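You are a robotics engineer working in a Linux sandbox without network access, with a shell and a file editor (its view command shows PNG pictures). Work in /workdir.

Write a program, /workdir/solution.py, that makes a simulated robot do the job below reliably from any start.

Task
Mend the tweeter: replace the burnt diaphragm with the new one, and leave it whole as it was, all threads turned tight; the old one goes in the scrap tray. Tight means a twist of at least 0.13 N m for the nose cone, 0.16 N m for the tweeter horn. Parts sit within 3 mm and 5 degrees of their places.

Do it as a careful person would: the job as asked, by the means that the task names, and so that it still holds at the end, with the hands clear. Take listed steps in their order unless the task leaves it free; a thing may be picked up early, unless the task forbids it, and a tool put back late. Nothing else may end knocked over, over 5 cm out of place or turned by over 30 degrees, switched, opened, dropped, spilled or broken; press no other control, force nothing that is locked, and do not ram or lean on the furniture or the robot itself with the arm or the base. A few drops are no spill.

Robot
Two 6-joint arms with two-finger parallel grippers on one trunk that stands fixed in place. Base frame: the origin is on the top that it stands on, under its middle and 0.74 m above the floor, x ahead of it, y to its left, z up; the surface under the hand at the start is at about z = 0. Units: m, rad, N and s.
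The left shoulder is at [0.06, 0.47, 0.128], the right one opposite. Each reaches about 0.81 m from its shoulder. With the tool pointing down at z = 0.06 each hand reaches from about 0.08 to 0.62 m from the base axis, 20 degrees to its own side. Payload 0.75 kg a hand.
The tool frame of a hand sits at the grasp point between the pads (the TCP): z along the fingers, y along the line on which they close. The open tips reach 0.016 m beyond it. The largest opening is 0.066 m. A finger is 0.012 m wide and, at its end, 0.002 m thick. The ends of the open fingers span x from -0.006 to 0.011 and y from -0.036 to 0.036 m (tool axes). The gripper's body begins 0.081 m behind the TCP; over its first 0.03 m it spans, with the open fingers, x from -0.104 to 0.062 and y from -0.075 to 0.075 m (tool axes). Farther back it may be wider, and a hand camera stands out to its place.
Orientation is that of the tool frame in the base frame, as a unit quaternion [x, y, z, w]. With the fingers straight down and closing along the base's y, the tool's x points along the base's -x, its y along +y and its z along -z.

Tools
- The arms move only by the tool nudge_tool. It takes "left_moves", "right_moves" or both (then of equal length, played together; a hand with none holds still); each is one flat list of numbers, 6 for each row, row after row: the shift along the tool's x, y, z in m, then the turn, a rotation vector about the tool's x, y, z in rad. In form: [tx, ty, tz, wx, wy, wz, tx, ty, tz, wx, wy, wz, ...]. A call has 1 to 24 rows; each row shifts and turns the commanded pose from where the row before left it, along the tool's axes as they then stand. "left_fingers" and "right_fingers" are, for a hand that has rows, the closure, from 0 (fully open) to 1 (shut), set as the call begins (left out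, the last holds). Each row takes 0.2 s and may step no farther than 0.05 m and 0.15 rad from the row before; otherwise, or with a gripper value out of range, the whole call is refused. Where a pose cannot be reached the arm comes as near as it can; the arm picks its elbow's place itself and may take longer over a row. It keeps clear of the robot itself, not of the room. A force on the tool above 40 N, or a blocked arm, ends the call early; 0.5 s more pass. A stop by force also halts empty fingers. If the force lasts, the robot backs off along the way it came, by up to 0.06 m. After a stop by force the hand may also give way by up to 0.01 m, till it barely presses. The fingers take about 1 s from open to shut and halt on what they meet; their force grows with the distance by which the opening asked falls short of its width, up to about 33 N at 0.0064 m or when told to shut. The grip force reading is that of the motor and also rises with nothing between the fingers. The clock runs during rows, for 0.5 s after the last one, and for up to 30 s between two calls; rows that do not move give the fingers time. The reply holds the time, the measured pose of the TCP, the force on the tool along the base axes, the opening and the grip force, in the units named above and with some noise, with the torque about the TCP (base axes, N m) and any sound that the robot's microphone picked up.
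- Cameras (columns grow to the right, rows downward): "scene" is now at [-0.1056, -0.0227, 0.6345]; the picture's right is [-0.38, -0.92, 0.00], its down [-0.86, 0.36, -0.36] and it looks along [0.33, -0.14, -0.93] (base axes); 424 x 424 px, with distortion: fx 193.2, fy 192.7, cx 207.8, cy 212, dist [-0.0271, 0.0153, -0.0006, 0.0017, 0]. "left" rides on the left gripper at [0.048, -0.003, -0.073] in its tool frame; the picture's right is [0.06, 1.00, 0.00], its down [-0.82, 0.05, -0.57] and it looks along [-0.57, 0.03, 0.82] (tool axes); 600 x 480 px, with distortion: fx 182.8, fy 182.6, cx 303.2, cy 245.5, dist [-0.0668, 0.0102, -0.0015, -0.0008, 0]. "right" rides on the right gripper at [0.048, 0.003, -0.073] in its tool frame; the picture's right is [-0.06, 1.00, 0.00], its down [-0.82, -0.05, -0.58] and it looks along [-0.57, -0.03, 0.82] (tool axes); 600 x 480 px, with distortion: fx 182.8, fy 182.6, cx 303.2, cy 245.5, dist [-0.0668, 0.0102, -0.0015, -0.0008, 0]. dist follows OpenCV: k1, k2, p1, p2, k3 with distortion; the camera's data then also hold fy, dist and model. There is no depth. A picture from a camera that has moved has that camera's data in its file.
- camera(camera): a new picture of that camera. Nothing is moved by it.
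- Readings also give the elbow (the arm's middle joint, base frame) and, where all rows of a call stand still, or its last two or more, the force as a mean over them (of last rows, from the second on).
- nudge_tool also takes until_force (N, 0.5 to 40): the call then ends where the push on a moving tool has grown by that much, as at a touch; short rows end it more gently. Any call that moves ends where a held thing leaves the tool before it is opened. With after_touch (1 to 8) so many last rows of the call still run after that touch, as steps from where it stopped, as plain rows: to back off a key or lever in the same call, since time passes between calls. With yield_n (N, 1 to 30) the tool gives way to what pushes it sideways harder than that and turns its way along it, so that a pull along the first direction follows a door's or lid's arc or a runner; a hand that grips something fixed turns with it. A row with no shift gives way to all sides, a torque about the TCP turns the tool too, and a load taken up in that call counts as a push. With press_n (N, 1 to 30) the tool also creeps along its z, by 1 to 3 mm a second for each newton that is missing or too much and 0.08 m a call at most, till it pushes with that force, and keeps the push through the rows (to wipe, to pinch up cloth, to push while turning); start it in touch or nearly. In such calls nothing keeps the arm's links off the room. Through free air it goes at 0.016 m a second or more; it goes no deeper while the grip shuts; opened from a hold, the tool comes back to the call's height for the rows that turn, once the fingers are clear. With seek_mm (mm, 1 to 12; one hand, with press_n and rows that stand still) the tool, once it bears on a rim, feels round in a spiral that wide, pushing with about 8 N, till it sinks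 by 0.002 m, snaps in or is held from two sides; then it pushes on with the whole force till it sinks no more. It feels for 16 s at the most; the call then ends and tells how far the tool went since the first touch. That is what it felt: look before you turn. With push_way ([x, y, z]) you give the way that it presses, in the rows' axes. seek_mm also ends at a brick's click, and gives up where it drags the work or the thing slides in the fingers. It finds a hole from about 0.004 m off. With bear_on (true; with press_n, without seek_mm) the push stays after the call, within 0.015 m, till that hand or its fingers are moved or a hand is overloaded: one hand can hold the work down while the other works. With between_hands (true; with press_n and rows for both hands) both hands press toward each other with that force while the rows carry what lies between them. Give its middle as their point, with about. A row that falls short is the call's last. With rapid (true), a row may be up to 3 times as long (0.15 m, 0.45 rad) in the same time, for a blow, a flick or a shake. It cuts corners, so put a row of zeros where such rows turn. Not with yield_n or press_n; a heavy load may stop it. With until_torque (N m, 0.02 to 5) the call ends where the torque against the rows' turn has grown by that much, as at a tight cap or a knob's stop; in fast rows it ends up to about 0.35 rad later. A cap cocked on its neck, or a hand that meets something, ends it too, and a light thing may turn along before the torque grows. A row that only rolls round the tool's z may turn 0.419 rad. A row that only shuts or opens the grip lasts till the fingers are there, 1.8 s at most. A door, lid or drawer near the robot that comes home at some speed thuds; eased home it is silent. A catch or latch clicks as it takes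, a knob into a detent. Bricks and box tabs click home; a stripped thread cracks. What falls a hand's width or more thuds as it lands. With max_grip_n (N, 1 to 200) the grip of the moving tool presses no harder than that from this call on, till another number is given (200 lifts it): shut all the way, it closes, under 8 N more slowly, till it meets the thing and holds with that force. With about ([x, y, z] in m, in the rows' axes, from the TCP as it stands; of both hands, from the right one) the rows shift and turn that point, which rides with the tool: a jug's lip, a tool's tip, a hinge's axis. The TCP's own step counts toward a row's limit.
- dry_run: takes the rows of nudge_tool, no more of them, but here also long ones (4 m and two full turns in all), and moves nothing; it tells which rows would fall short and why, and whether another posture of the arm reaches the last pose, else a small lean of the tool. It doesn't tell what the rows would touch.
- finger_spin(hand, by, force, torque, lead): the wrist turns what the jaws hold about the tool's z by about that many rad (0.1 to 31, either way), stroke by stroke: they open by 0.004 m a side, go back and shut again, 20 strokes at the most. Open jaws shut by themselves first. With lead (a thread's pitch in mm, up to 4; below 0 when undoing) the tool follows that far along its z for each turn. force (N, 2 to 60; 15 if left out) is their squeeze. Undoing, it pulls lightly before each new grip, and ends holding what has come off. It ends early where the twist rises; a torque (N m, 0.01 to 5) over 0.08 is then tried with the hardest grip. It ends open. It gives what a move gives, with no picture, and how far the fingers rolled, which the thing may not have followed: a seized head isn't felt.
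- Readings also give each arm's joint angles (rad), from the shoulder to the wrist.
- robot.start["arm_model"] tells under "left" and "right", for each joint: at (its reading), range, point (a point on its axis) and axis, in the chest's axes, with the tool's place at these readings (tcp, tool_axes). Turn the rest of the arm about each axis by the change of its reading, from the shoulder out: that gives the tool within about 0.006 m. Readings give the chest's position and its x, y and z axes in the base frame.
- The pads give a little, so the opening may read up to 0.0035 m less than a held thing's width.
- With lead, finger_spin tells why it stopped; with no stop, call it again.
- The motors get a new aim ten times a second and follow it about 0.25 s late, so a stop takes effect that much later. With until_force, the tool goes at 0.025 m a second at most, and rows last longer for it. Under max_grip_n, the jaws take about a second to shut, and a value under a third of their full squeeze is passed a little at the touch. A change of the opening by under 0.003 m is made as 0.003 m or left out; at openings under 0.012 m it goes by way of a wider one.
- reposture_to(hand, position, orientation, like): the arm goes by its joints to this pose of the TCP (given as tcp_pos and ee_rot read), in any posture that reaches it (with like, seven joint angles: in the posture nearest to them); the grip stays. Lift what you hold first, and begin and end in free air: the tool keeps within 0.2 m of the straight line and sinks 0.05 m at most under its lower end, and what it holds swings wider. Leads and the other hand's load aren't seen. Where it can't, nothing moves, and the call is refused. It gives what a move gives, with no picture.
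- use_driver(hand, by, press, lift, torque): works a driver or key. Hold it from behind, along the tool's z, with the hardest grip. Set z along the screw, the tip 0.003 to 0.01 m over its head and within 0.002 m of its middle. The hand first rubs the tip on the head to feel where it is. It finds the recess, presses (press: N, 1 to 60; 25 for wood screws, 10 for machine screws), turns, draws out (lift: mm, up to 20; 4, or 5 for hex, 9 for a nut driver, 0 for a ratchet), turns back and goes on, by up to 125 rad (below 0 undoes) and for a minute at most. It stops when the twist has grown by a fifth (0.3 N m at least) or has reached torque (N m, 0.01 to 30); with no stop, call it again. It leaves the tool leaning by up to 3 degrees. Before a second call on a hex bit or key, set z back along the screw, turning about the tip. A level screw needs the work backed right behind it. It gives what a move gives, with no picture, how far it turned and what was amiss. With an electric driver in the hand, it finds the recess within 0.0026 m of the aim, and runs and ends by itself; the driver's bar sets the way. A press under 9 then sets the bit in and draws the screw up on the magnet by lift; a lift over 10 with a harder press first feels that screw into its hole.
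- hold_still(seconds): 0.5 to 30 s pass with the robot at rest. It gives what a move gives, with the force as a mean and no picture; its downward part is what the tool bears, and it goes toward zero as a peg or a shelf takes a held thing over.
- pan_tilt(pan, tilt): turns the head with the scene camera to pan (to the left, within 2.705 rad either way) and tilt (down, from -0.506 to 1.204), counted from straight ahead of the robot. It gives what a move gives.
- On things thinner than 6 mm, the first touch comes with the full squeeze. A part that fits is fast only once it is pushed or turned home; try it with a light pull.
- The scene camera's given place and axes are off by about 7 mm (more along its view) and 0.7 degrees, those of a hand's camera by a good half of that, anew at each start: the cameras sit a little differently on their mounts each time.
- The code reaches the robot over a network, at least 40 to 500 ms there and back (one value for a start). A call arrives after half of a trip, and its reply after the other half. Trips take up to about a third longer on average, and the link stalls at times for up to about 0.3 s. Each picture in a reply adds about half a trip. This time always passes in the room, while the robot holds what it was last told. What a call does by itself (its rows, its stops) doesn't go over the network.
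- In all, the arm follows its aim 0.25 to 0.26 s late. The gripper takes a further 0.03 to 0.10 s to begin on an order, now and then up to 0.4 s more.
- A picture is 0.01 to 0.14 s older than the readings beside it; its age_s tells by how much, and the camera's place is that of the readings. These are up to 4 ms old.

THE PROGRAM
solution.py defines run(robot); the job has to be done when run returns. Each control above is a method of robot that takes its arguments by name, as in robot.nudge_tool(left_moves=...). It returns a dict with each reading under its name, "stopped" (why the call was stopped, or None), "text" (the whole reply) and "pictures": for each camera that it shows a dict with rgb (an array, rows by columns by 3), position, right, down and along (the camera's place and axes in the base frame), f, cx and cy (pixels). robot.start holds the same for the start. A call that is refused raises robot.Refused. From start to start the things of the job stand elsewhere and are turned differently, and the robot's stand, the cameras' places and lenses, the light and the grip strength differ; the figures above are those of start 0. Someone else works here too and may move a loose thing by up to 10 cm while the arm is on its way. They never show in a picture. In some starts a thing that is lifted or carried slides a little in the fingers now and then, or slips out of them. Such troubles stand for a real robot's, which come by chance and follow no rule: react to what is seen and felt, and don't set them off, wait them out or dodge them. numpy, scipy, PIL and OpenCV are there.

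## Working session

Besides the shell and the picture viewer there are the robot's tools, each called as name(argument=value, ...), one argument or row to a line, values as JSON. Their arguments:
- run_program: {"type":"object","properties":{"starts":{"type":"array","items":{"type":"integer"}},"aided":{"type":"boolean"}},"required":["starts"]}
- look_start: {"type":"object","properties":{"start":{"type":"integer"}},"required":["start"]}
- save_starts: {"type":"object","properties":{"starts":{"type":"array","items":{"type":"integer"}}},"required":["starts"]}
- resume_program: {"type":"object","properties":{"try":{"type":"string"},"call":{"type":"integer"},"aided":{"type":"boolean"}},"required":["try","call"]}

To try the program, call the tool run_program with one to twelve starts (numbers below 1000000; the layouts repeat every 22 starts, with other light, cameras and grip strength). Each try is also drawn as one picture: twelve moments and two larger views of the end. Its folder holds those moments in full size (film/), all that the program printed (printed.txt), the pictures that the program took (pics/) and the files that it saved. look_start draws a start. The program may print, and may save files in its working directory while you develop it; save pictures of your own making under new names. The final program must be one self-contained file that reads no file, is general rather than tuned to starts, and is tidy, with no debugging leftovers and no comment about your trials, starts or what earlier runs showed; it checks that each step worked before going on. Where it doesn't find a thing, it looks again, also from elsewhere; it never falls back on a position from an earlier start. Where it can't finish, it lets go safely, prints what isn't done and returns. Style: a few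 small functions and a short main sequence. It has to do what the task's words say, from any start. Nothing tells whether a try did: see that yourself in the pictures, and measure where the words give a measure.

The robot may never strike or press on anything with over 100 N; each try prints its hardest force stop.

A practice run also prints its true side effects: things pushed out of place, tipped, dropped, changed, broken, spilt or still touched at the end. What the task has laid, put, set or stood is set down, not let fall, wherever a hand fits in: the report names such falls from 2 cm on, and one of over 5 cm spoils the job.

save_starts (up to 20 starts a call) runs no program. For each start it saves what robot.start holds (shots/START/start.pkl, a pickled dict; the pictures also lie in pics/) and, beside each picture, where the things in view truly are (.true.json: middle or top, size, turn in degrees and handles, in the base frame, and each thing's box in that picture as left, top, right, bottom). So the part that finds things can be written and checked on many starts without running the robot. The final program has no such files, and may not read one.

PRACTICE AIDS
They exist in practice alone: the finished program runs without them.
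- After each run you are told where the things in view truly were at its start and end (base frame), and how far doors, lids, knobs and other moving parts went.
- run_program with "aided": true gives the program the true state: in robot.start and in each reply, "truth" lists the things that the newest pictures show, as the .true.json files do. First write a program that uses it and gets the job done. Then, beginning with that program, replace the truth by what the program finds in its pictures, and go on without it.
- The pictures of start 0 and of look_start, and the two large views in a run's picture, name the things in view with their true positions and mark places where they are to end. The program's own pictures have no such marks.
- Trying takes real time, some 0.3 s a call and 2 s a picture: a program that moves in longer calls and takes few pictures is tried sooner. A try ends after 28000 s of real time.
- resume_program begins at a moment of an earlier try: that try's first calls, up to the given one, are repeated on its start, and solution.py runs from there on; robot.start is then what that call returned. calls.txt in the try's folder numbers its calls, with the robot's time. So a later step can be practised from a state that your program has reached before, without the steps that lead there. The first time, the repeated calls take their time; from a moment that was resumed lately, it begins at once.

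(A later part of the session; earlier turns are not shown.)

View /workdir/pics/hands.png

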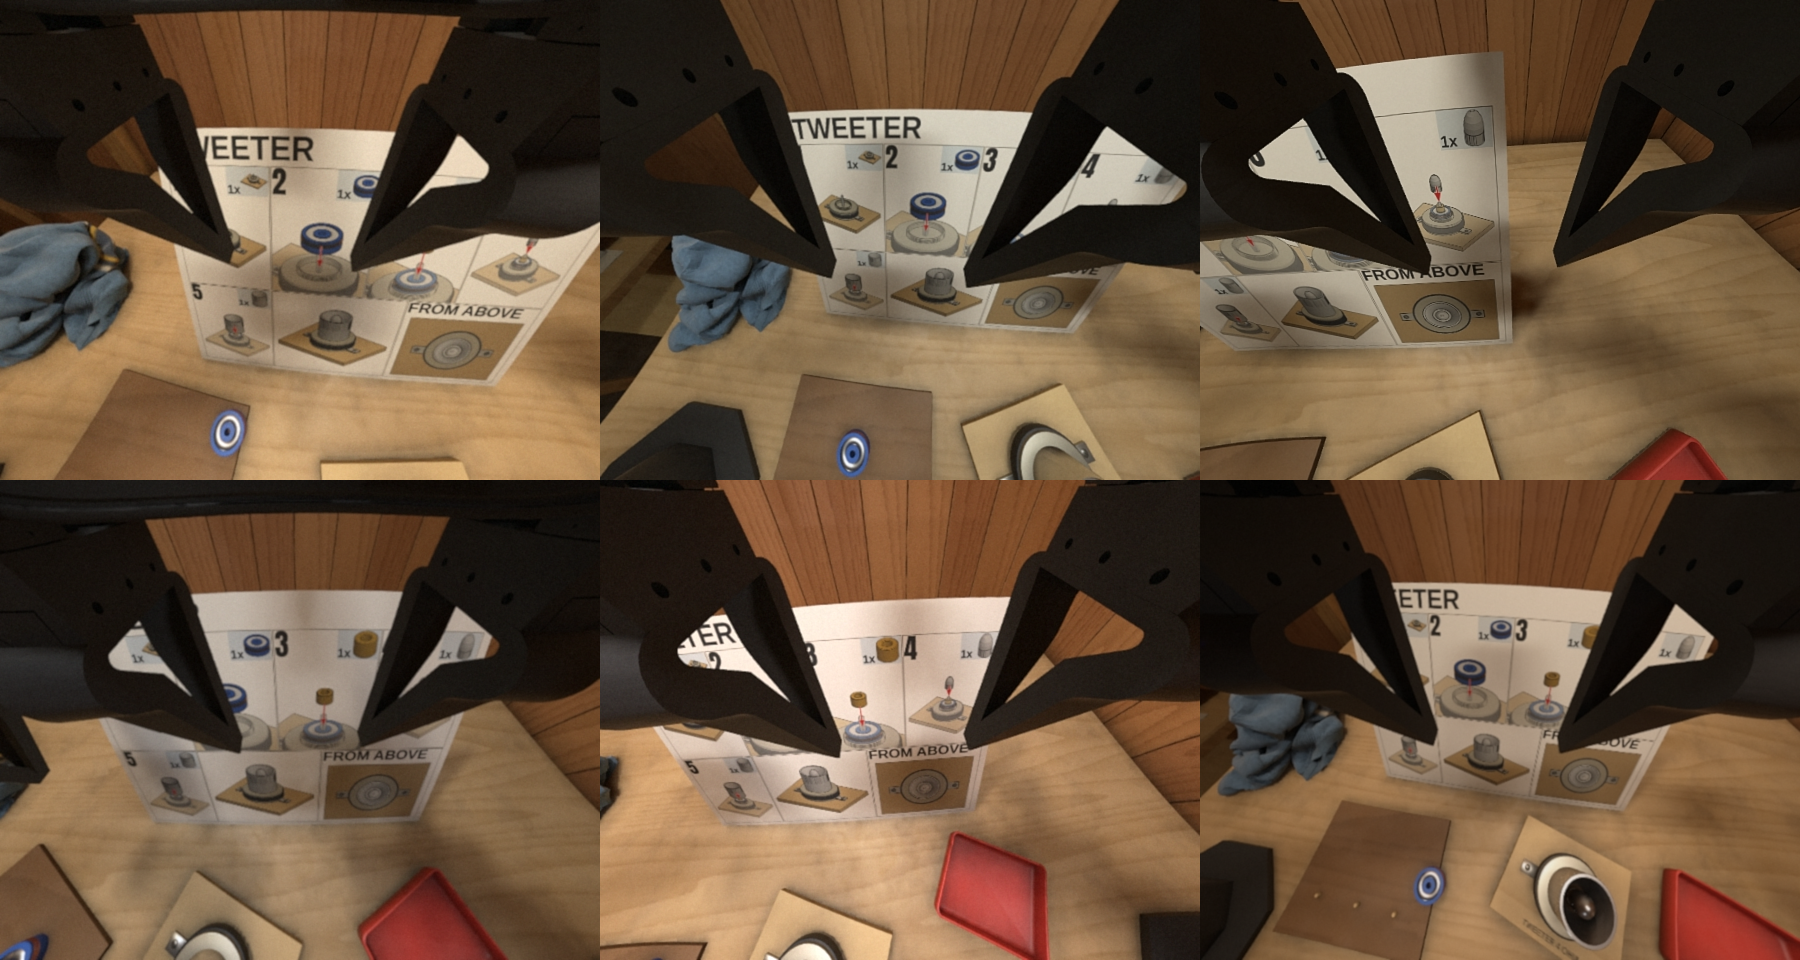

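View /workdir/pics/s21.png

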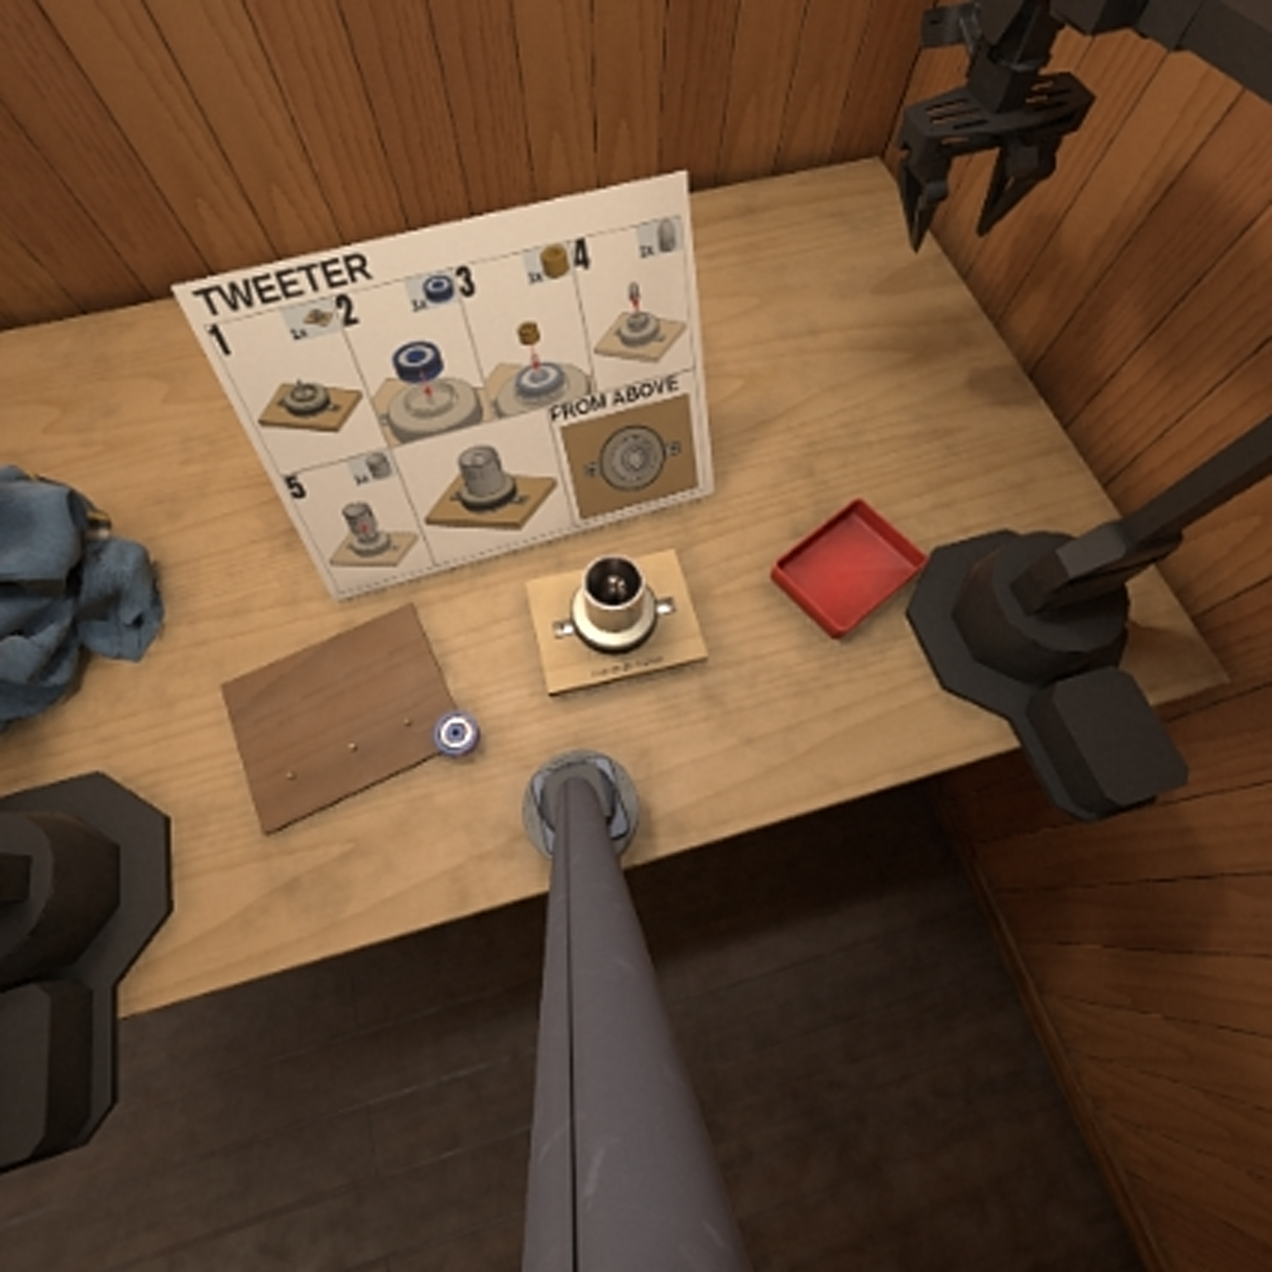

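```bash
mkdir -p /workdir/dev && cd /workdir && cat > solution.py <<'EOF'
import numpy as np, pickle, time
from scipy.spatial.transform import Rotation as Rot

def show(tag, r, h='right'):
    print(tag, 't', r['t'], r[h+'_tcp_pos'], np.round(np.degrees((Rot.from_quat(r[h+'_ee_rot'])*Rot.from_quat([0,1,0,0]).inv()).as_rotvec()),2), r[h+'_contact_force'], r[h+'_wrist_torque'], r['stopped'], list(r['pictures']))

def run(robot):
    s = robot.start
    print([t['name'] for t in s['truth']] if isinstance(s['truth'], list) else s['truth'])
    print(dir(robot))
    cp = np.array(s['right_tcp_pos']); cR = Rot.from_quat(s['right_ee_rot'])
    D = Rot.from_quat([0,1,0,0])
    def go(p, R, **kw):
        nonlocal cp, cR
        p = np.array(p, float)
        rv = (cR.inv()*R).as_rotvec()
        n = int(max(1, np.ceil(np.linalg.norm(p-cp)/0.03), np.ceil(np.linalg.norm(rv)/0.14)))
        rows = []
        for i in range(n):
            Ri = cR*Rot.from_rotvec(rv*i/n)
            rows += list(Ri.inv().apply((p-cp)/n)) + list(rv/n)
        cp, cR = p, R
        r = robot.nudge_tool(right_moves=[float(v) for v in rows], **kw)
        show(f'go {p}', r)
        return r
    r = robot.nudge_tool(left_moves=[0,0.04,0,0,0,0]*6)
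    print(r['text']); print({k:v for k,v in r.items() if k not in ('text','pictures')})
    r = go([0.16,-0.122,0.2], D)
    print(r['text'])
    for i in range(3):
        r = robot.nudge_tool(right_moves=[0,0,0,0,0,0]); show('zero', r)
    r = robot.camera(camera='right'); print(r['text']); print(r.keys())
    r = go([0.16,-0.122,0.14], D); robot.camera(camera='right')
    for i in range(8):
        r = go(cp+[0.001,0,0], D)
    for i in range(8):
        r = go(cp+[-0.001,0,0], D)
    for i in range(8):
        r = go(cp+[0,0.001,0], D)
    for i in range(8):
        r = go(cp+[0,-0.001,0], D)
    r = go([0.22,-0.122,0.14], D); robot.camera(camera='right')
    r = go([0.10,-0.122,0.14], D); robot.camera(camera='right')
    r = go([0.16,-0.122,0.14], Rot.from_rotvec([0,0,1.2])*D); robot.camera(camera='right')
    r = go([0.16,-0.20,0.12], Rot.from_rotvec([0,0,1.2])*D); robot.camera(camera='right')
    r = robot.hold_still(seconds=1); print(r['text'])
EOF
```

```text
(no output)
```

run_program(
  starts=[0],
  aided=true,
)

```text
start 0: the program ran to its end; ended at 57 s after 49 calls; force stops 0; side effects: none; picture: runs/004_start0/film.png
truly, at the start (base frame, m): tweeter magnet middle [0.16, -0.122, 0.037], turned -87.0 degrees; new diaphragm middle [0.166, 0.067, 0.016], turned 160.0 degrees; nose cone middle [0.16, -0.122, 0.082], turned -87.0 degrees; tweeter horn middle [0.16, -0.122, 0.067], turned -87.0 degrees; burnt diaphragm middle [0.16, -0.122, 0.047], turned -87.0 degrees; scrap top [0.123, -0.292, 0.004], turned -93.0 degrees; tweeter leaflet middle [0.395, -0.11, 0.133], turned -91.0 degrees; scrap tray middle [0.123, -0.292, 0.014], turned -93.0 degrees; peg board middle [0.108, 0.173, 0.008], turned -102.0 degrees
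truly, at the end (base frame, m): tweeter magnet middle [0.16, -0.122, 0.037], turned -87.0 degrees; new diaphragm middle [0.166, 0.067, 0.016], turned 160.0 degrees; nose cone middle [0.16, -0.122, 0.082], turned -87.0 degrees; tweeter horn middle [0.16, -0.122, 0.067], turned -87.0 degrees; burnt diaphragm middle [0.16, -0.122, 0.047], turned -87.0 degrees; scrap top [0.123, -0.292, 0.004], turned -93.0 degrees; scrap tray middle [0.123, -0.292, 0.014], turned -93.0 degrees; tweeter leaflet middle [0.395, -0.11, 0.133], turned -91.0 degrees; blue t-shirt middle [0.367, 0.428, 0.044], its own corners (two of the hem, then the upper outer ends) [[0.359, 0.522, 0.003], [0.386, 0.418, 0.002], [0.239, 0.509, 0.012], [0.427, 0.497, 0.001]], the middle of its top edge [0.336, 0.318, 0.005], 12% lying open; peg board middle [0.108, 0.173, 0.008], turned -102.0 degrees
, -7.1, -2.2] [0.08, 0.01, 0.09] None []
go [ 0.16  -0.114  0.14 ] t 37.0 [0.1619, -0.1171, 0.1375] [-0.8  -0.34  0.11] [-0.9, -6.5, -1.4] [0.09, -0.01, 0.09] None []
go [ 0.16  -0.115  0.14 ] t 38.0 [0.1618, -0.1168, 0.1376] [-0.8  -0.34  0.11] [-1.6, -5.6, -1.5] [0.1, 0.0, 0.0] None []
go [ 0.16  -0.116  0.14 ] t 39.2 [0.1619, -0.1166, 0.1377] [-0.8  -0.34  0.11] [-1.0, -3.5, -1.0] [0.07, 0.01, 0.02] None []
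go [ 0.16  -0.117  0.14 ] t 40.3 [0.1619, -0.1166, 0.1378] [-0.8  -0.34  0.11] [-0.6, -0.7, -0.8] [0.03, 0.0, -0.01] None []
go [ 0.16  -0.118  0.14 ] t 41.4 [0.1618, -0.1164, 0.1377] [-0.69 -0.34  0.11] [0.4, 2.5, 1.4] [-0.08, 0.03, -0.04] None []
go [ 0.16  -0.119  0.14 ] t 42.5 [0.1618, -0.1165, 0.1376] [-0.69 -0.34  0.11] [1.4, 4.1, 0.3] [0.01, 0.04, -0.04] None []
go [ 0.16 -0.12  0.14] t 43.5 [0.1614, -0.1185, 0.1351] [-1.03 -0.23  0.11] [2.2, 6.6, 0.7] [-0.09, 0.0, -0.01] None []
go [ 0.16  -0.121  0.14 ] t 44.6 [0.1608, -0.1192, 0.1352] [-1.15 -0.23  0.11] [1.2, 6.3, 0.2] [-0.03, 0.04, -0.02] None []
go [ 0.16  -0.122  0.14 ] t 45.7 [0.1611, -0.1206, 0.1352] [-1.15 -0.23  0.11] [0.7, 6.3, -0.3] [-0.1, 0.04, -0.07] None []
go [ 0.22  -0.122  0.14 ] t 47.0 [0.2201, -0.1235, 0.1375] [-0.69 -0.23 -0.23] [-2.5, -5.4, -0.9] [0.05, -0.04, -0.07] None []
go [ 0.1   -0.122  0.14 ] t 49.2 [0.1036, -0.1204, 0.1349] [-1.26 -0.23  0.23] [2.1, 6.0, 0.3] [-0.08, 0.03, 0.09] None []
go [ 0.16  -0.122  0.14 ] t 52.5 [0.1591, -0.1248, 0.1381] [-1.1   0.24 68.55] [-1.6, -5.5, -1.9] [0.09, 0.05, -0.07] None []
go [ 0.16 -0.2   0.12] t 54.6 [0.1608, -0.1965, 0.118] [-0.97  0.24 68.65] [0.7, 5.5, -0.2] [-0.02, 0.04, -0.11] None []
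t: 57.1
left_tcp_pos: [0.2892, 0.2398, 0.2207]
left_ee_rot: [0.003, 1.0, 0.007, -0.008]
left_contact_force: [0.1, -0.3, 0.0]
left_mean force: [0.42, -0.83, 0.12]
left_wrist_torque: [-0.04, -0.01, 0.0]
left_gripper_width: 0.066
left_gripper_force: 0.1
left_joint angles: [0.785, -0.099, 0.0, 1.71, 0.002, 1.552, 0.78]
left_elbow: [0.0811, 0.449, 0.4319]
right_tcp_pos: [0.1605, -0.1975, 0.1174]
right_ee_rot: [-0.564, 0.826, -0.008, -0.002]
right_contact_force: [0.7, 4.1, 0.5]
right_mean force: [1.38, 5.3, 0.58]
right_wrist_torque: [-0.09, 0.04, -0.08]
right_gripper_width: 0.066
right_gripper_force: 0.1
right_joint angles: [1.225, -0.141, 0.0, 2.11, -0.012, 1.187, 0.031]
right_elbow: [0.0661, -0.4541, 0.433]
chest position: [-0.0, -0.0001, 0.1279]
chest axes: [[1.0, 0.0, 0.0], [0.0, 1.0, 0.0], [0.0, 0.0, 1.0]]
head pan, tilt: [-0.396, 1.201]
```

```bash
cd /workdir/runs/004_start0; ls . pics film | head -80; head -c 9000 printed.txt; head -20 calls.txt
```

```text
.:
calls.txt
film
film.png
pics
printed.txt
solution.py

film:
00_0s.png
01_6s.png
02_12s.png
03_17s.png
04_23s.png
05_28s.png
06_28s.png
07_34s.png
08_39s.png
09_45s.png
10_53s.png
11_57s.png

pics:
000_left.json
000_left.png
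000_right.json
000_right.png
000_scene.json
000_scene.png
007_right.json
007_right.png
009_right.json
009_right.png
050_right.json
050_right.png
052_right.json
052_right.png
055_right.json
055_right.png
057_right.json
057_right.png
['tweeter magnet', 'new diaphragm', 'nose cone', 'tweeter horn', 'burnt diaphragm', 'scrap', 'tweeter leaflet', 'scrap tray', 'peg board']
['Refused', '__class__', '__delattr__', '__dict__', '__dir__', '__doc__', '__eq__', '__firstlineno__', '__format__', '__ge__', '__getattr__', '__getattribute__', '__getstate__', '__gt__', '__hash__', '__init__', '__init_subclass__', '__le__', '__lt__', '__module__', '__ne__', '__new__', '__reduce__', '__reduce_ex__', '__repr__', '__setattr__', '__sizeof__', '__static_attributes__', '__str__', '__subclasshook__', '__weakref__', '_answer', '_n', 'start']
t: 2.0
left_tcp_pos: [0.2905, 0.2368, 0.2202]
left_ee_rot: [0.003, 1.0, 0.008, -0.009]
left_contact_force: [4.0, -4.2, 2.5]
left_wrist_torque: [0.01, 0.01, 0.07]
left_gripper_width: 0.066
left_gripper_force: 0.0
left_joint angles: [0.791, -0.089, 0.0, 1.7, 0.002, 1.553, 0.785]
left_elbow: [0.0829, 0.447, 0.432]
right_tcp_pos: [0.2658, -0.3665, 0.274]
right_ee_rot: [-0.001, 1.0, -0.004, -0.007]
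right_contact_force: [-1.0, -1.7, -0.7]
right_wrist_torque: [0.06, -0.06, 0.04]
right_gripper_width: 0.066
right_gripper_force: 0.0
right_joint angles: [0.468, -0.403, 0.0, 1.819, 0.0, 1.742, 0.464]
right_elbow: [0.0039, -0.498, 0.427]
left joints allow a turn about the tool's z of: [3.84, -2.269]
chest position: [-0.0, -0.0001, 0.1279]
chest axes: [[1.0, 0.0, 0.0], [0.0, 1.0, 0.0], [0.0, 0.0, 1.0]]
head pan, tilt: [-0.396, 1.201]
{'stopped': None, 't': 2.0, 'left_tcp_pos': [0.2905, 0.2368, 0.2202], 'left_ee_rot': [0.003, 1.0, 0.008, -0.009], 'left_contact_force': [4.0, -4.2, 2.5], 'left_wrist_torque': [0.01, 0.01, 0.07], 'left_gripper_width': 0.066, 'left_gripper_force': 0.0, 'left_joint angles': [0.791, -0.089, 0.0, 1.7, 0.002, 1.553, 0.785], 'left_elbow': [0.0829, 0.447, 0.432], 'right_tcp_pos': [0.2658, -0.3665, 0.274], 'right_ee_rot': [-0.001, 1.0, -0.004, -0.007], 'right_contact_force': [-1.0, -1.7, -0.7], 'right_wrist_torque': [0.06, -0.06, 0.04], 'right_gripper_width': 0.066, 'right_gripper_force': 0.0, 'right_joint angles': [0.468, -0.403, 0.0, 1.819, 0.0, 1.742, 0.464], 'right_elbow': [0.0039, -0.498, 0.427], "left joints allow a turn about the tool's z of": [3.84, -2.269], 'chest position': [-0.0, -0.0001, 0.1279], 'chest axes': [[1.0, 0.0, 0.0], [0.0, 1.0, 0.0], [0.0, 0.0, 1.0]], 'head pan, tilt': [-0.396, 1.201], 'truth': [{'name': 'tweeter magnet', 'centre': [0.16, -0.122, 0.037], 'size': [0.16, 0.125, 0.074], 'yaw': -87.0, 'tilt': 0, 'foot_top_z': [0.0, 0.074]}, {'name': 'new diaphragm', 'centre': [0.166, 0.067, 0.016], 'size': [0.04, 0.04, 0.015], 'yaw': 160.0, 'tilt': 0, 'foot_top_z': [0.008, 0.023]}, {'name': 'nose cone', 'centre': [0.16, -0.122, 0.082], 'size': [0.02, 0.02, 0.032], 'yaw': -87.0, 'tilt': 0, 'foot_top_z': [0.066, 0.098]}, {'name': 'tweeter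 horn', 'centre': [0.16, -0.122, 0.067], 'size': [0.056, 0.056, 0.054], 'yaw': -87.0, 'tilt': 0, 'foot_top_z': [0.04, 0.094]}, {'name': 'burnt diaphragm', 'centre': [0.16, -0.122, 0.047], 'size': [0.04, 0.04, 0.015], 'yaw': -87.0, 'tilt': 0, 'foot_top_z': [0.04, 0.055]}, {'name': 'scrap', 'top': [0.123, -0.292, 0.004], 'size': [0.124, 0.094], 'yaw': -93.0}, {'name': 'blue t-shirt', 'centre': [0.367, 0.428, 0.044], 'corners': [[0.22, 0.493, 0.007], [0.267, 0.344, 0.002], [0.443, 0.365, 0.061], [0.438, 0.518, 0.003]], 'top_z': 0.144, 'own_corners': [[0.359, 0.522, 0.003], [0.386, 0.418, 0.002], [0.239, 0.509, 0.012], [0.427, 0.497, 0.001]], 'lies_open': 0.12, 'neck': [0.336, 0.318, 0.005]}, {'name': 'peg board', 'centre': [0.108, 0.173, 0.008], 'size': [0.2, 0.16, 0.015], 'yaw': -102.0, 'tilt': 0, 'foot_top_z': [0.0, 0.015]}, {'name': 'scrap tray', 'centre': [0.123, -0.292, 0.014], 'size': [0.13, 0.1, 0.028], 'yaw': -93.0, 'tilt': 0, 'foot_top_z': [0.0, 0.028]}, {'name': 'tweeter leaflet', 'centre': [0.395, -0.11, 0.133], 'size': [0.42, 0.193, 0.265], 'yaw': -91.0, 'tilt': 0, 'foot_top_z': [0.0, 0.265]}]}
go [ 0.16  -0.122  0.2  ] t 4.9 [0.1606, -0.1254, 0.1977] [-1.03 -0.11  0.23] [-1.0, -5.4, -3.1] [-0.09, 0.0, 0.08] None []
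t: 4.9
left_tcp_pos: [0.2894, 0.2379, 0.2199]
left_ee_rot: [0.003, 1.0, 0.008, -0.009]
left_contact_force: [2.3, -4.8, 2.4]
left_wrist_torque: [0.08, 0.03, 0.08]
left_gripper_width: 0.066
left_gripper_force: 0.1
left_joint angles: [0.791, -0.093, 0.0, 1.705, 0.002, 1.553, 0.782]
left_elbow: [0.0819, 0.448, 0.432]
right_tcp_pos: [0.1606, -0.1254, 0.1977]
right_ee_rot: [-0.002, 1.0, -0.009, 0.001]
right_contact_force: [-1.0, -5.4, -3.1]
right_wrist_torque: [-0.09, 0.0, 0.08]
right_gripper_width: 0.066
right_gripper_force: 0.2
right_joint angles: [1.29, 0.014, 0.0, 1.656, -0.005, 1.487, 1.286]
right_elbow: [0.0782, -0.4088, 0.427]
right joints allow a turn about the tool's z of: [1.745, -4.363]
chest position: [-0.0, -0.0001, 0.1279]
chest axes: [[1.0, 0.0, 0.0], [0.0, 1.0, 0.0], [0.0, 0.0, 1.0]]
head pan, tilt: [-0.396, 1.201]
zero t 6.0 [0.1607, -0.1247, 0.1977] [-1.03 -0.23  0.11] [-1.3, -5.4, -2.4] [-0.09, 0.06, 0.07] None []
zero t 7.1 [0.1608, -0.1245, 0.1979] [-0.92 -0.23  0.11] [-1.0, -6.3, -2.3] [-0.07, 0.06, 0.08] None []
zero t 8.2 [0.1608, -0.1243, 0.198] [-0.92 -0.23  0.11] [-1.9, -3.8, -1.6] [-0.08, 0.06, 0.08] None []
taken
dict_keys(['stopped', 'text', 'taken', 'truth', 'pictures'])
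go [ 0.16  -0.122  0.14 ] t 10.0 [0.1614, -0.1227, 0.1414] [-0.11 -0.34  0.11] [0.7, 0.0, 2.3] [-0.01, 0.08, 0.07] None []
go [ 0.161 -0.122  0.14 ] t 11.7 [0.1616, -0.1229, 0.1399] [-0.23 -0.34  0.11] [-0.1, -2.1, 0.8] [0.1, 0.01, 0.07] None []
go [ 0.162 -0.122  0.14 ] t 12.8 [0.1614, -0.1227, 0.1386] [-0.46 -0.34  0.11] [-2.1, -2.2, 0.8] [-0.02, 0.06, -0.03] None []
go [ 0.163 -0.122  0.14 ] t 13.9 [0.1621, -0.1231, 0.1381] [-0.57 -0.34  0.  ] [-1.8, -3.7, -1.7] [0.07, 0.01, -0.07] None []
go [ 0.164 -0.122  0.14 ] t 15.0 [0.1625, -0.1232, 0.1381] [-0.57 -0.34  0.  ] [-2.0, -3.9, -1.4] [0.08, -0.01, -0.09] None []
go [ 0.165 -0.122  0.14 ] t 16.1 [0.1632, -0.1236, 0.1373] [-0.8  -0.23 -0.11] [-2.6, -6.1, -1.5] [0.1, -0.02, -0.08] None []
go [ 0.166 -0.122  0.14 ] t 17.2 [0.1648, -0.124, 0.1373] [-0.8  -0.23 -0.11] [-1.9, -5.2, -2.0] [0.11, 0.01, -0.08] None []
go [ 0.167 -0.122  0.14 ] t 18.3 [0.1651, -0.124, 0.1374] [-0.8  -0.23 -0.11] [-2.7, -5.2, -0.9] [0.06, -0.01, -0.13] None []
go [ 0.168 -0.122  0.14 ] t 19.4 [0.1665, -0.1244, 0.1378] [-0.8  -0.23 -0.11] [-1.9, -5.7, -1.2] [0.08, -0.01, -0.09] None []
go [ 0.167 -0.122  0.14 ] t 20.5 [0.1666, -0.1243, 0.1379] [-0.8  -0.23 -0.11] [-1.1, -3.6, -0.9] [0.07, 0.01, -0.02] None []
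go [ 0.166 -0.122  0.14 ] t 21.6 [0.1667, -0.1242, 0.1379] [-0.69 -0.23 -0.11] [-0.7, -2.6, -0.4] [-0.01, 0.03, -0.03] None []
go [ 0.165 -0.122  0.14 ] t 22.7 [0.1667, -0.1241, 0.138] [-0.69 -0.34 -0.11] [-0.3, -3.6, -0.6] [-0.02, 0.04, 0.03] None []
go [ 0.164 -0.122  0.14 ] t 23.8 [0.1667, -0.124, 0.138] [-0.69 -0.34 -0.11] [0.0, -0.6, 0.2] [-0.04, 0.03, 0.03] None []
go [ 0.163 -0.122  0.14 ] t 25.0 [0.1663, -0.1236, 0.1378] [-0.69 -0.34  0.  ] [0.4, -1.5, -0.9] [-0.01, 0.03, 0.09] None []
go [ 0.162 -0.122  0.14 ] t 26.1 [0.1651, -0.1233, 0.1378] [-0.69 -0.34  0.11] [-0.5, -0.8, 0.0] [-0.02, 0.0, 0.1] None []
go [ 0.161 -0.122  0.14 ] t 27.3 [0.1639, -0.1229, 0.1378] [-0.69 -0.34  0.  ] [0.2, 0.6, 0.7] [-0.07, 0.06, 0.08] None []
go [ 0.16  -0.122  0.14 ] t 28.3 [0.1637, -0.1229, 0.1377] [-0.69 -0.34  0.  ] [1.2, 1.8, 1.2] [-0.05, 0.04, 0.1] None []
go [ 0.16  -0.121  0.14 ] t 29.4 [0.1626, -0.1224, 0.1378] [-0.69 -0.34  0.  ] [1.3, -0.7, 0.7] [-0.06, 0.05, 0.08] None []
go [ 0.16 -0.12  0.14] t 30.5 [0.1625, -0.1223, 0.1378] [-0.69 -0.34  0.  ] [-1.0, -3.5, -1.5] [-0.02, 0.04, 0.05] None []
go [ 0.16  -0.119  0.14 ] t 31.6 [0.1628, -0.1225, 0.1369] [-0.8  -0.23  0.11] [-0.5, -6.4, -2.5] [0.03, 0.03, 0.08] None []
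go [ 0.16  -0.118  0.14 ] t 32.7 [0.162, -0.1218, 0.1369] [-0.8  -0.34  0.11] [-2.3, -6.0, -1.7] [0.12, 0.01, 0.09] None []
go [ 0.16  -0.117  0.14 ] t 33.8 [0.162, -0.1201, 0.1371] [-0.8  -0.34  0.  ] [-0.6, -5.4, -1.9] [0.1, -0.02, 0.07] None []
go [ 0.16  -0.116  0.14 ] t 34.8 [0.162, -0.1192, 0.1362] [-0.92 -0.23  0.11] [-1.9, -6.6, -2.1] [0.02, 0.0, 0.07] None []
go [ 0.16  -0.115  0.14 ] t 35.9 [0.1623, -0.118, 0.1375] [-0.8  -0.34  0.11] [-0.9, -7.1, -2.2] [0.08, 0.01, 0.09] None []
go [ 0.16  -0.114  0.14 ] t 37.0 [0.1619, -0.1171, 0.1375] [-0.8  -0.34  0.11] [-0.9, -6.5, -1.4] [0.09, -0.01, 0.09] None []
go [ 0.16  -0.115  0.14 ] t 38.0 [0.1618, -0.1168, 0.1376] [-0.8  -0.34  0.11] [-1.6, -5.6, -1.5] [0.1, 0.0, 0.0] None []
go [ 0.16  -0.116  0.14 ] t 39.2 [0.1619, -0.1166, 0.1377] [-0.8  -0.34  0.11] [-1.0, -3.5, -1.0] [0.07, 0.01, 0.02] None []
go [ 0.16  -0.117  0.14 ] t 40.3 [0.1619, -0.1166, 0.1378] [-0.8  -0.34  0.11] [-0.6, -0.7, -0.8] [0.03, 0.0, -0.01] None []
go [ 0.16  -0.118  0.14 ] t 41.4 [0.1618, -0.1164, 0.1377] [-0.69 -0.34  0.11] [0.4, 2.5, 1.4] [-0.08, 0.03, -0.04] None []
go [ 0.16  -0.119  0.14 ] t 42.5 [0.1618, -0.1165, 0.1376] [-0.69 -0.34  0.11] [1.4, 4.1, 0.3] [0.01, 0.04, -0.04] None []
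go [ 0.16 1 2.0 s nudge_tool
2 4.9 s nudge_tool
3 6.0 s nudge_tool
4 7.1 s nudge_tool
5 8.2 s nudge_tool
6 8.5 s camera
7 10.0 s nudge_tool
8 10.4 s camera
9 11.7 s nudge_tool
10 12.8 s nudge_tool
11 13.9 s nudge_tool
12 15.0 s nudge_tool
13 16.1 s nudge_tool
14 17.2 s nudge_tool
15 18.3 s nudge_tool
16 19.4 s nudge_tool
17 20.5 s nudge_tool
18 21.6 s nudge_tool
19 22.7 s nudge_tool
20 23.8 s nudge_tool
```

```bash
cd /workdir; cat > dev/mont.py <<'EOF'
import sys, cv2, numpy as np, os
# usage: mont.py out cols scale [crop x0,y0,x1,y1|-] files...
out, cols, sc, crop = sys.argv[1], int(sys.argv[2]), float(sys.argv[3]), sys.argv[4]
ims=[]
for f in sys.argv[5:]:
    im=cv2.imread(f)
    if crop!='-':
        x0,y0,x1,y1=map(int,crop.split(',')); im=im[y0:y1,x0:x1]
    im=cv2.resize(im,None,fx=sc,fy=sc,interpolation=cv2.INTER_CUBIC if sc>1 else cv2.INTER_AREA)
    cv2.putText(im,os.path.basename(f)[:-4],(3,12),0,0.45,(0,255,255),1)
    ims.append(im)
H=max(i.shape[0] for i in ims); W=max(i.shape[1] for i in ims)
ims=[cv2.copyMakeBorder(i,0,H-i.shape[0],0,W-i.shape[1],0) for i in ims]
while len(ims)%cols: ims.append(ims[0]*0)
cv2.imwrite(out,np.vstack([np.hstack(ims[i:i+cols]) for i in range(0,len(ims),cols)]))
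EOF
python3 dev/mont.py pics/m.png 3 1 - runs/004_start0/pics/0{07,09,50,52,55,57}_right.png
```

```text
(no output)
```

View /workdir/pics/m.png

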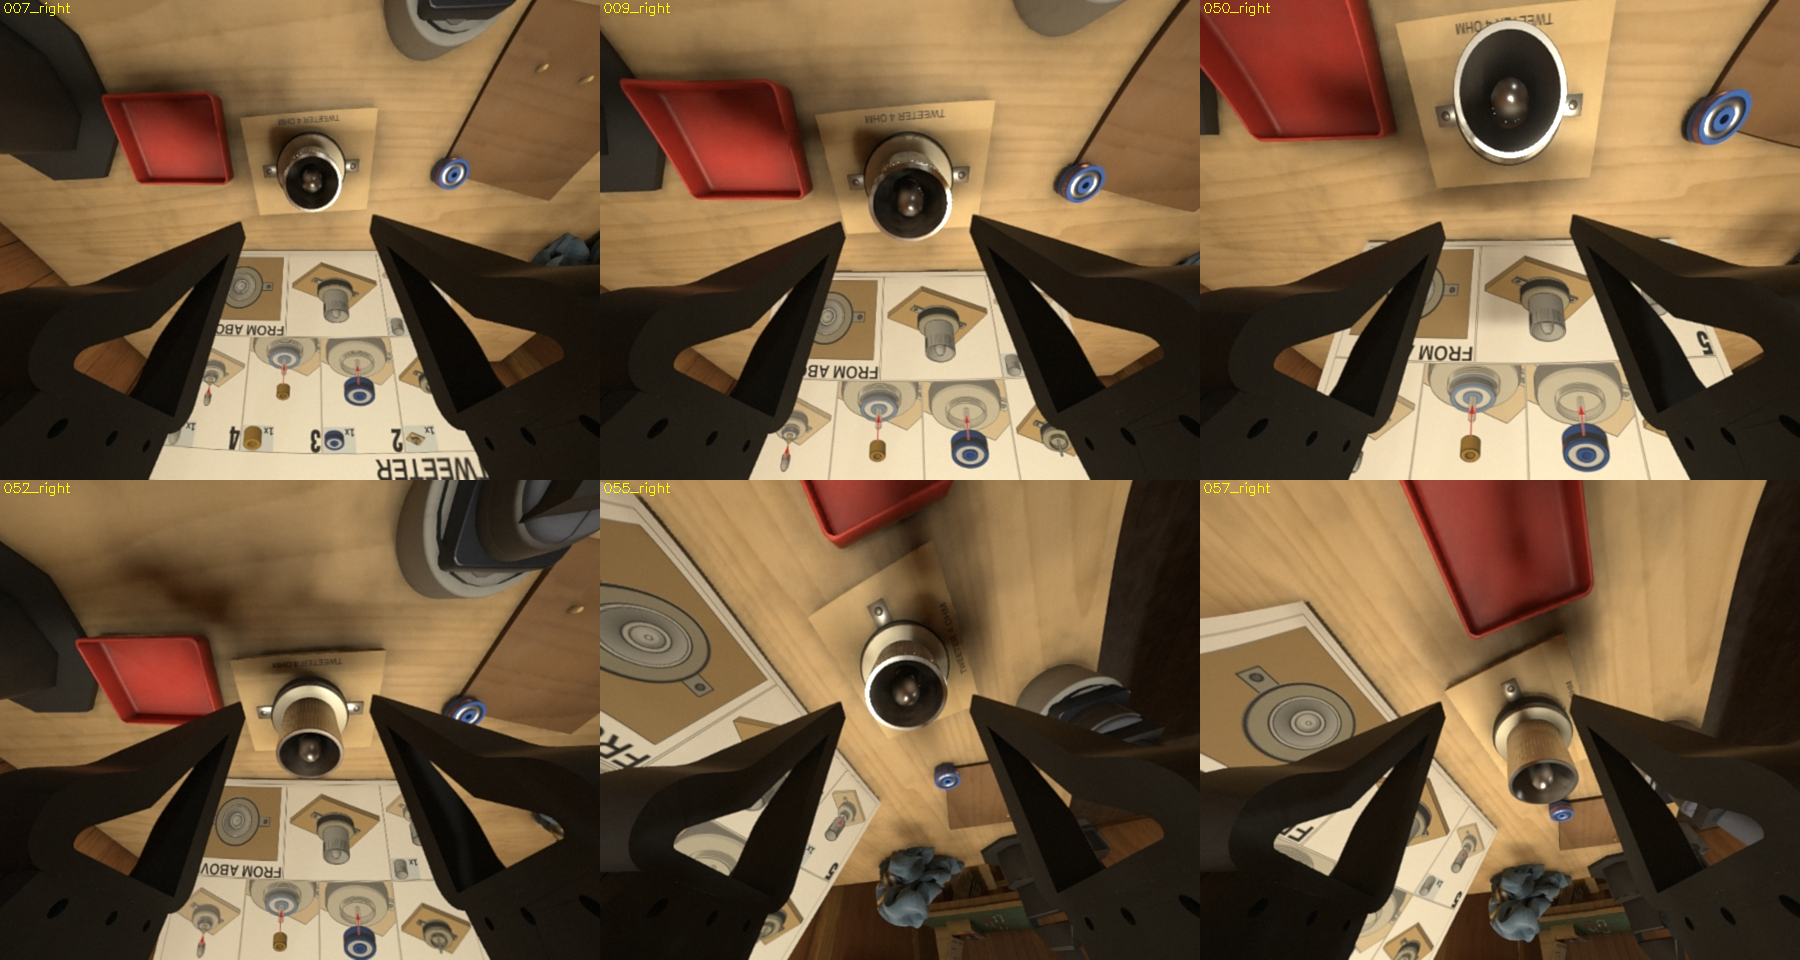

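View /workdir/runs/004_start0/film.png

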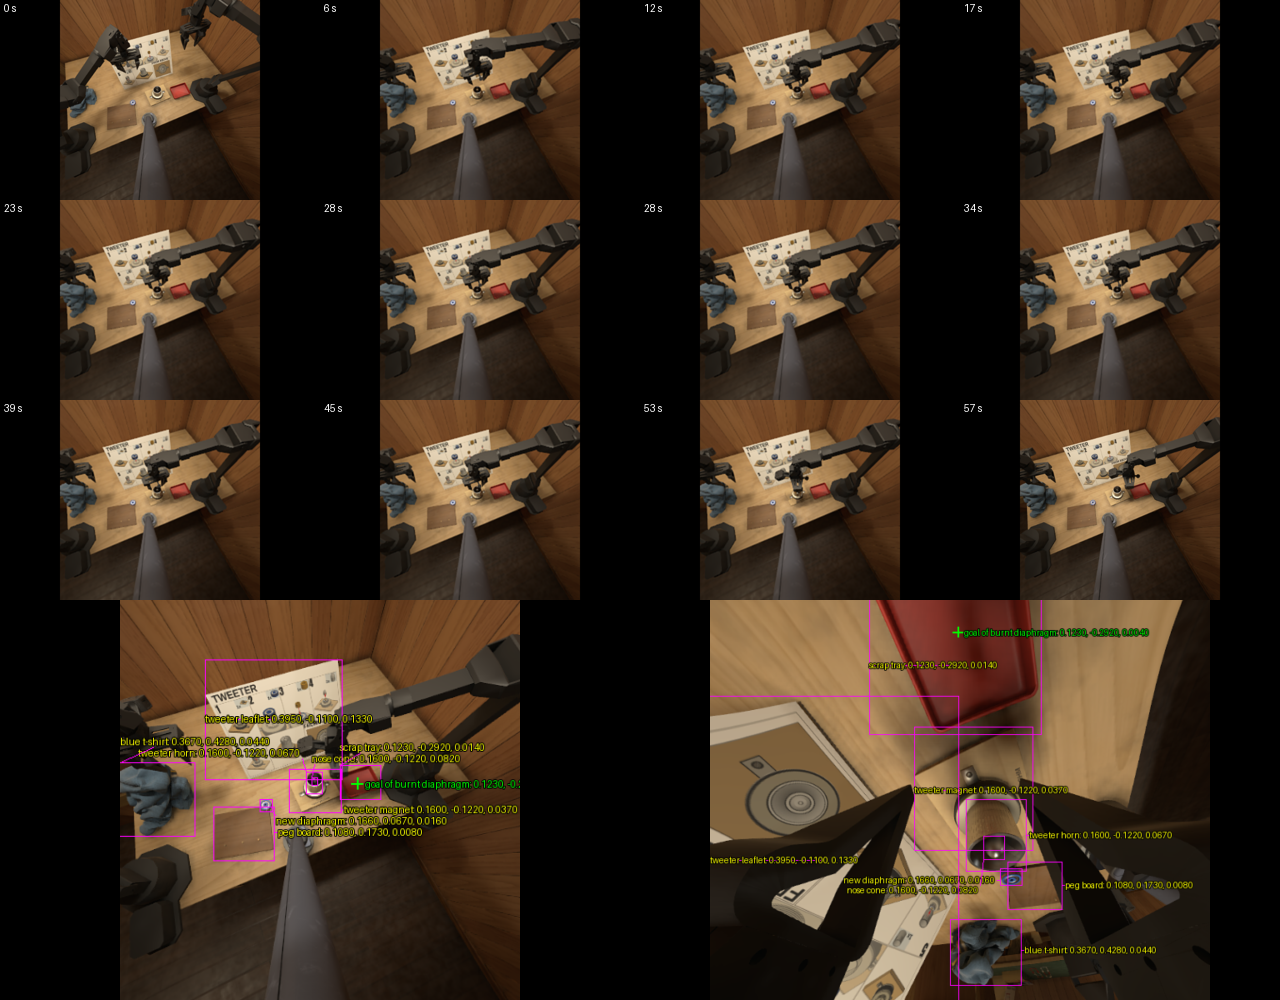

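```bash
cd /workdir; python3 dev/mont.py pics/m.png 2 3 180,0,430,300 runs/004_start0/pics/0{09,50,52,55}_right.png; python3 - <<'EOF'
import cv2
im=cv2.imread('/workdir/pics/m.png'); print(im.shape)
EOF
```

```text
(1800, 1500, 3)
```

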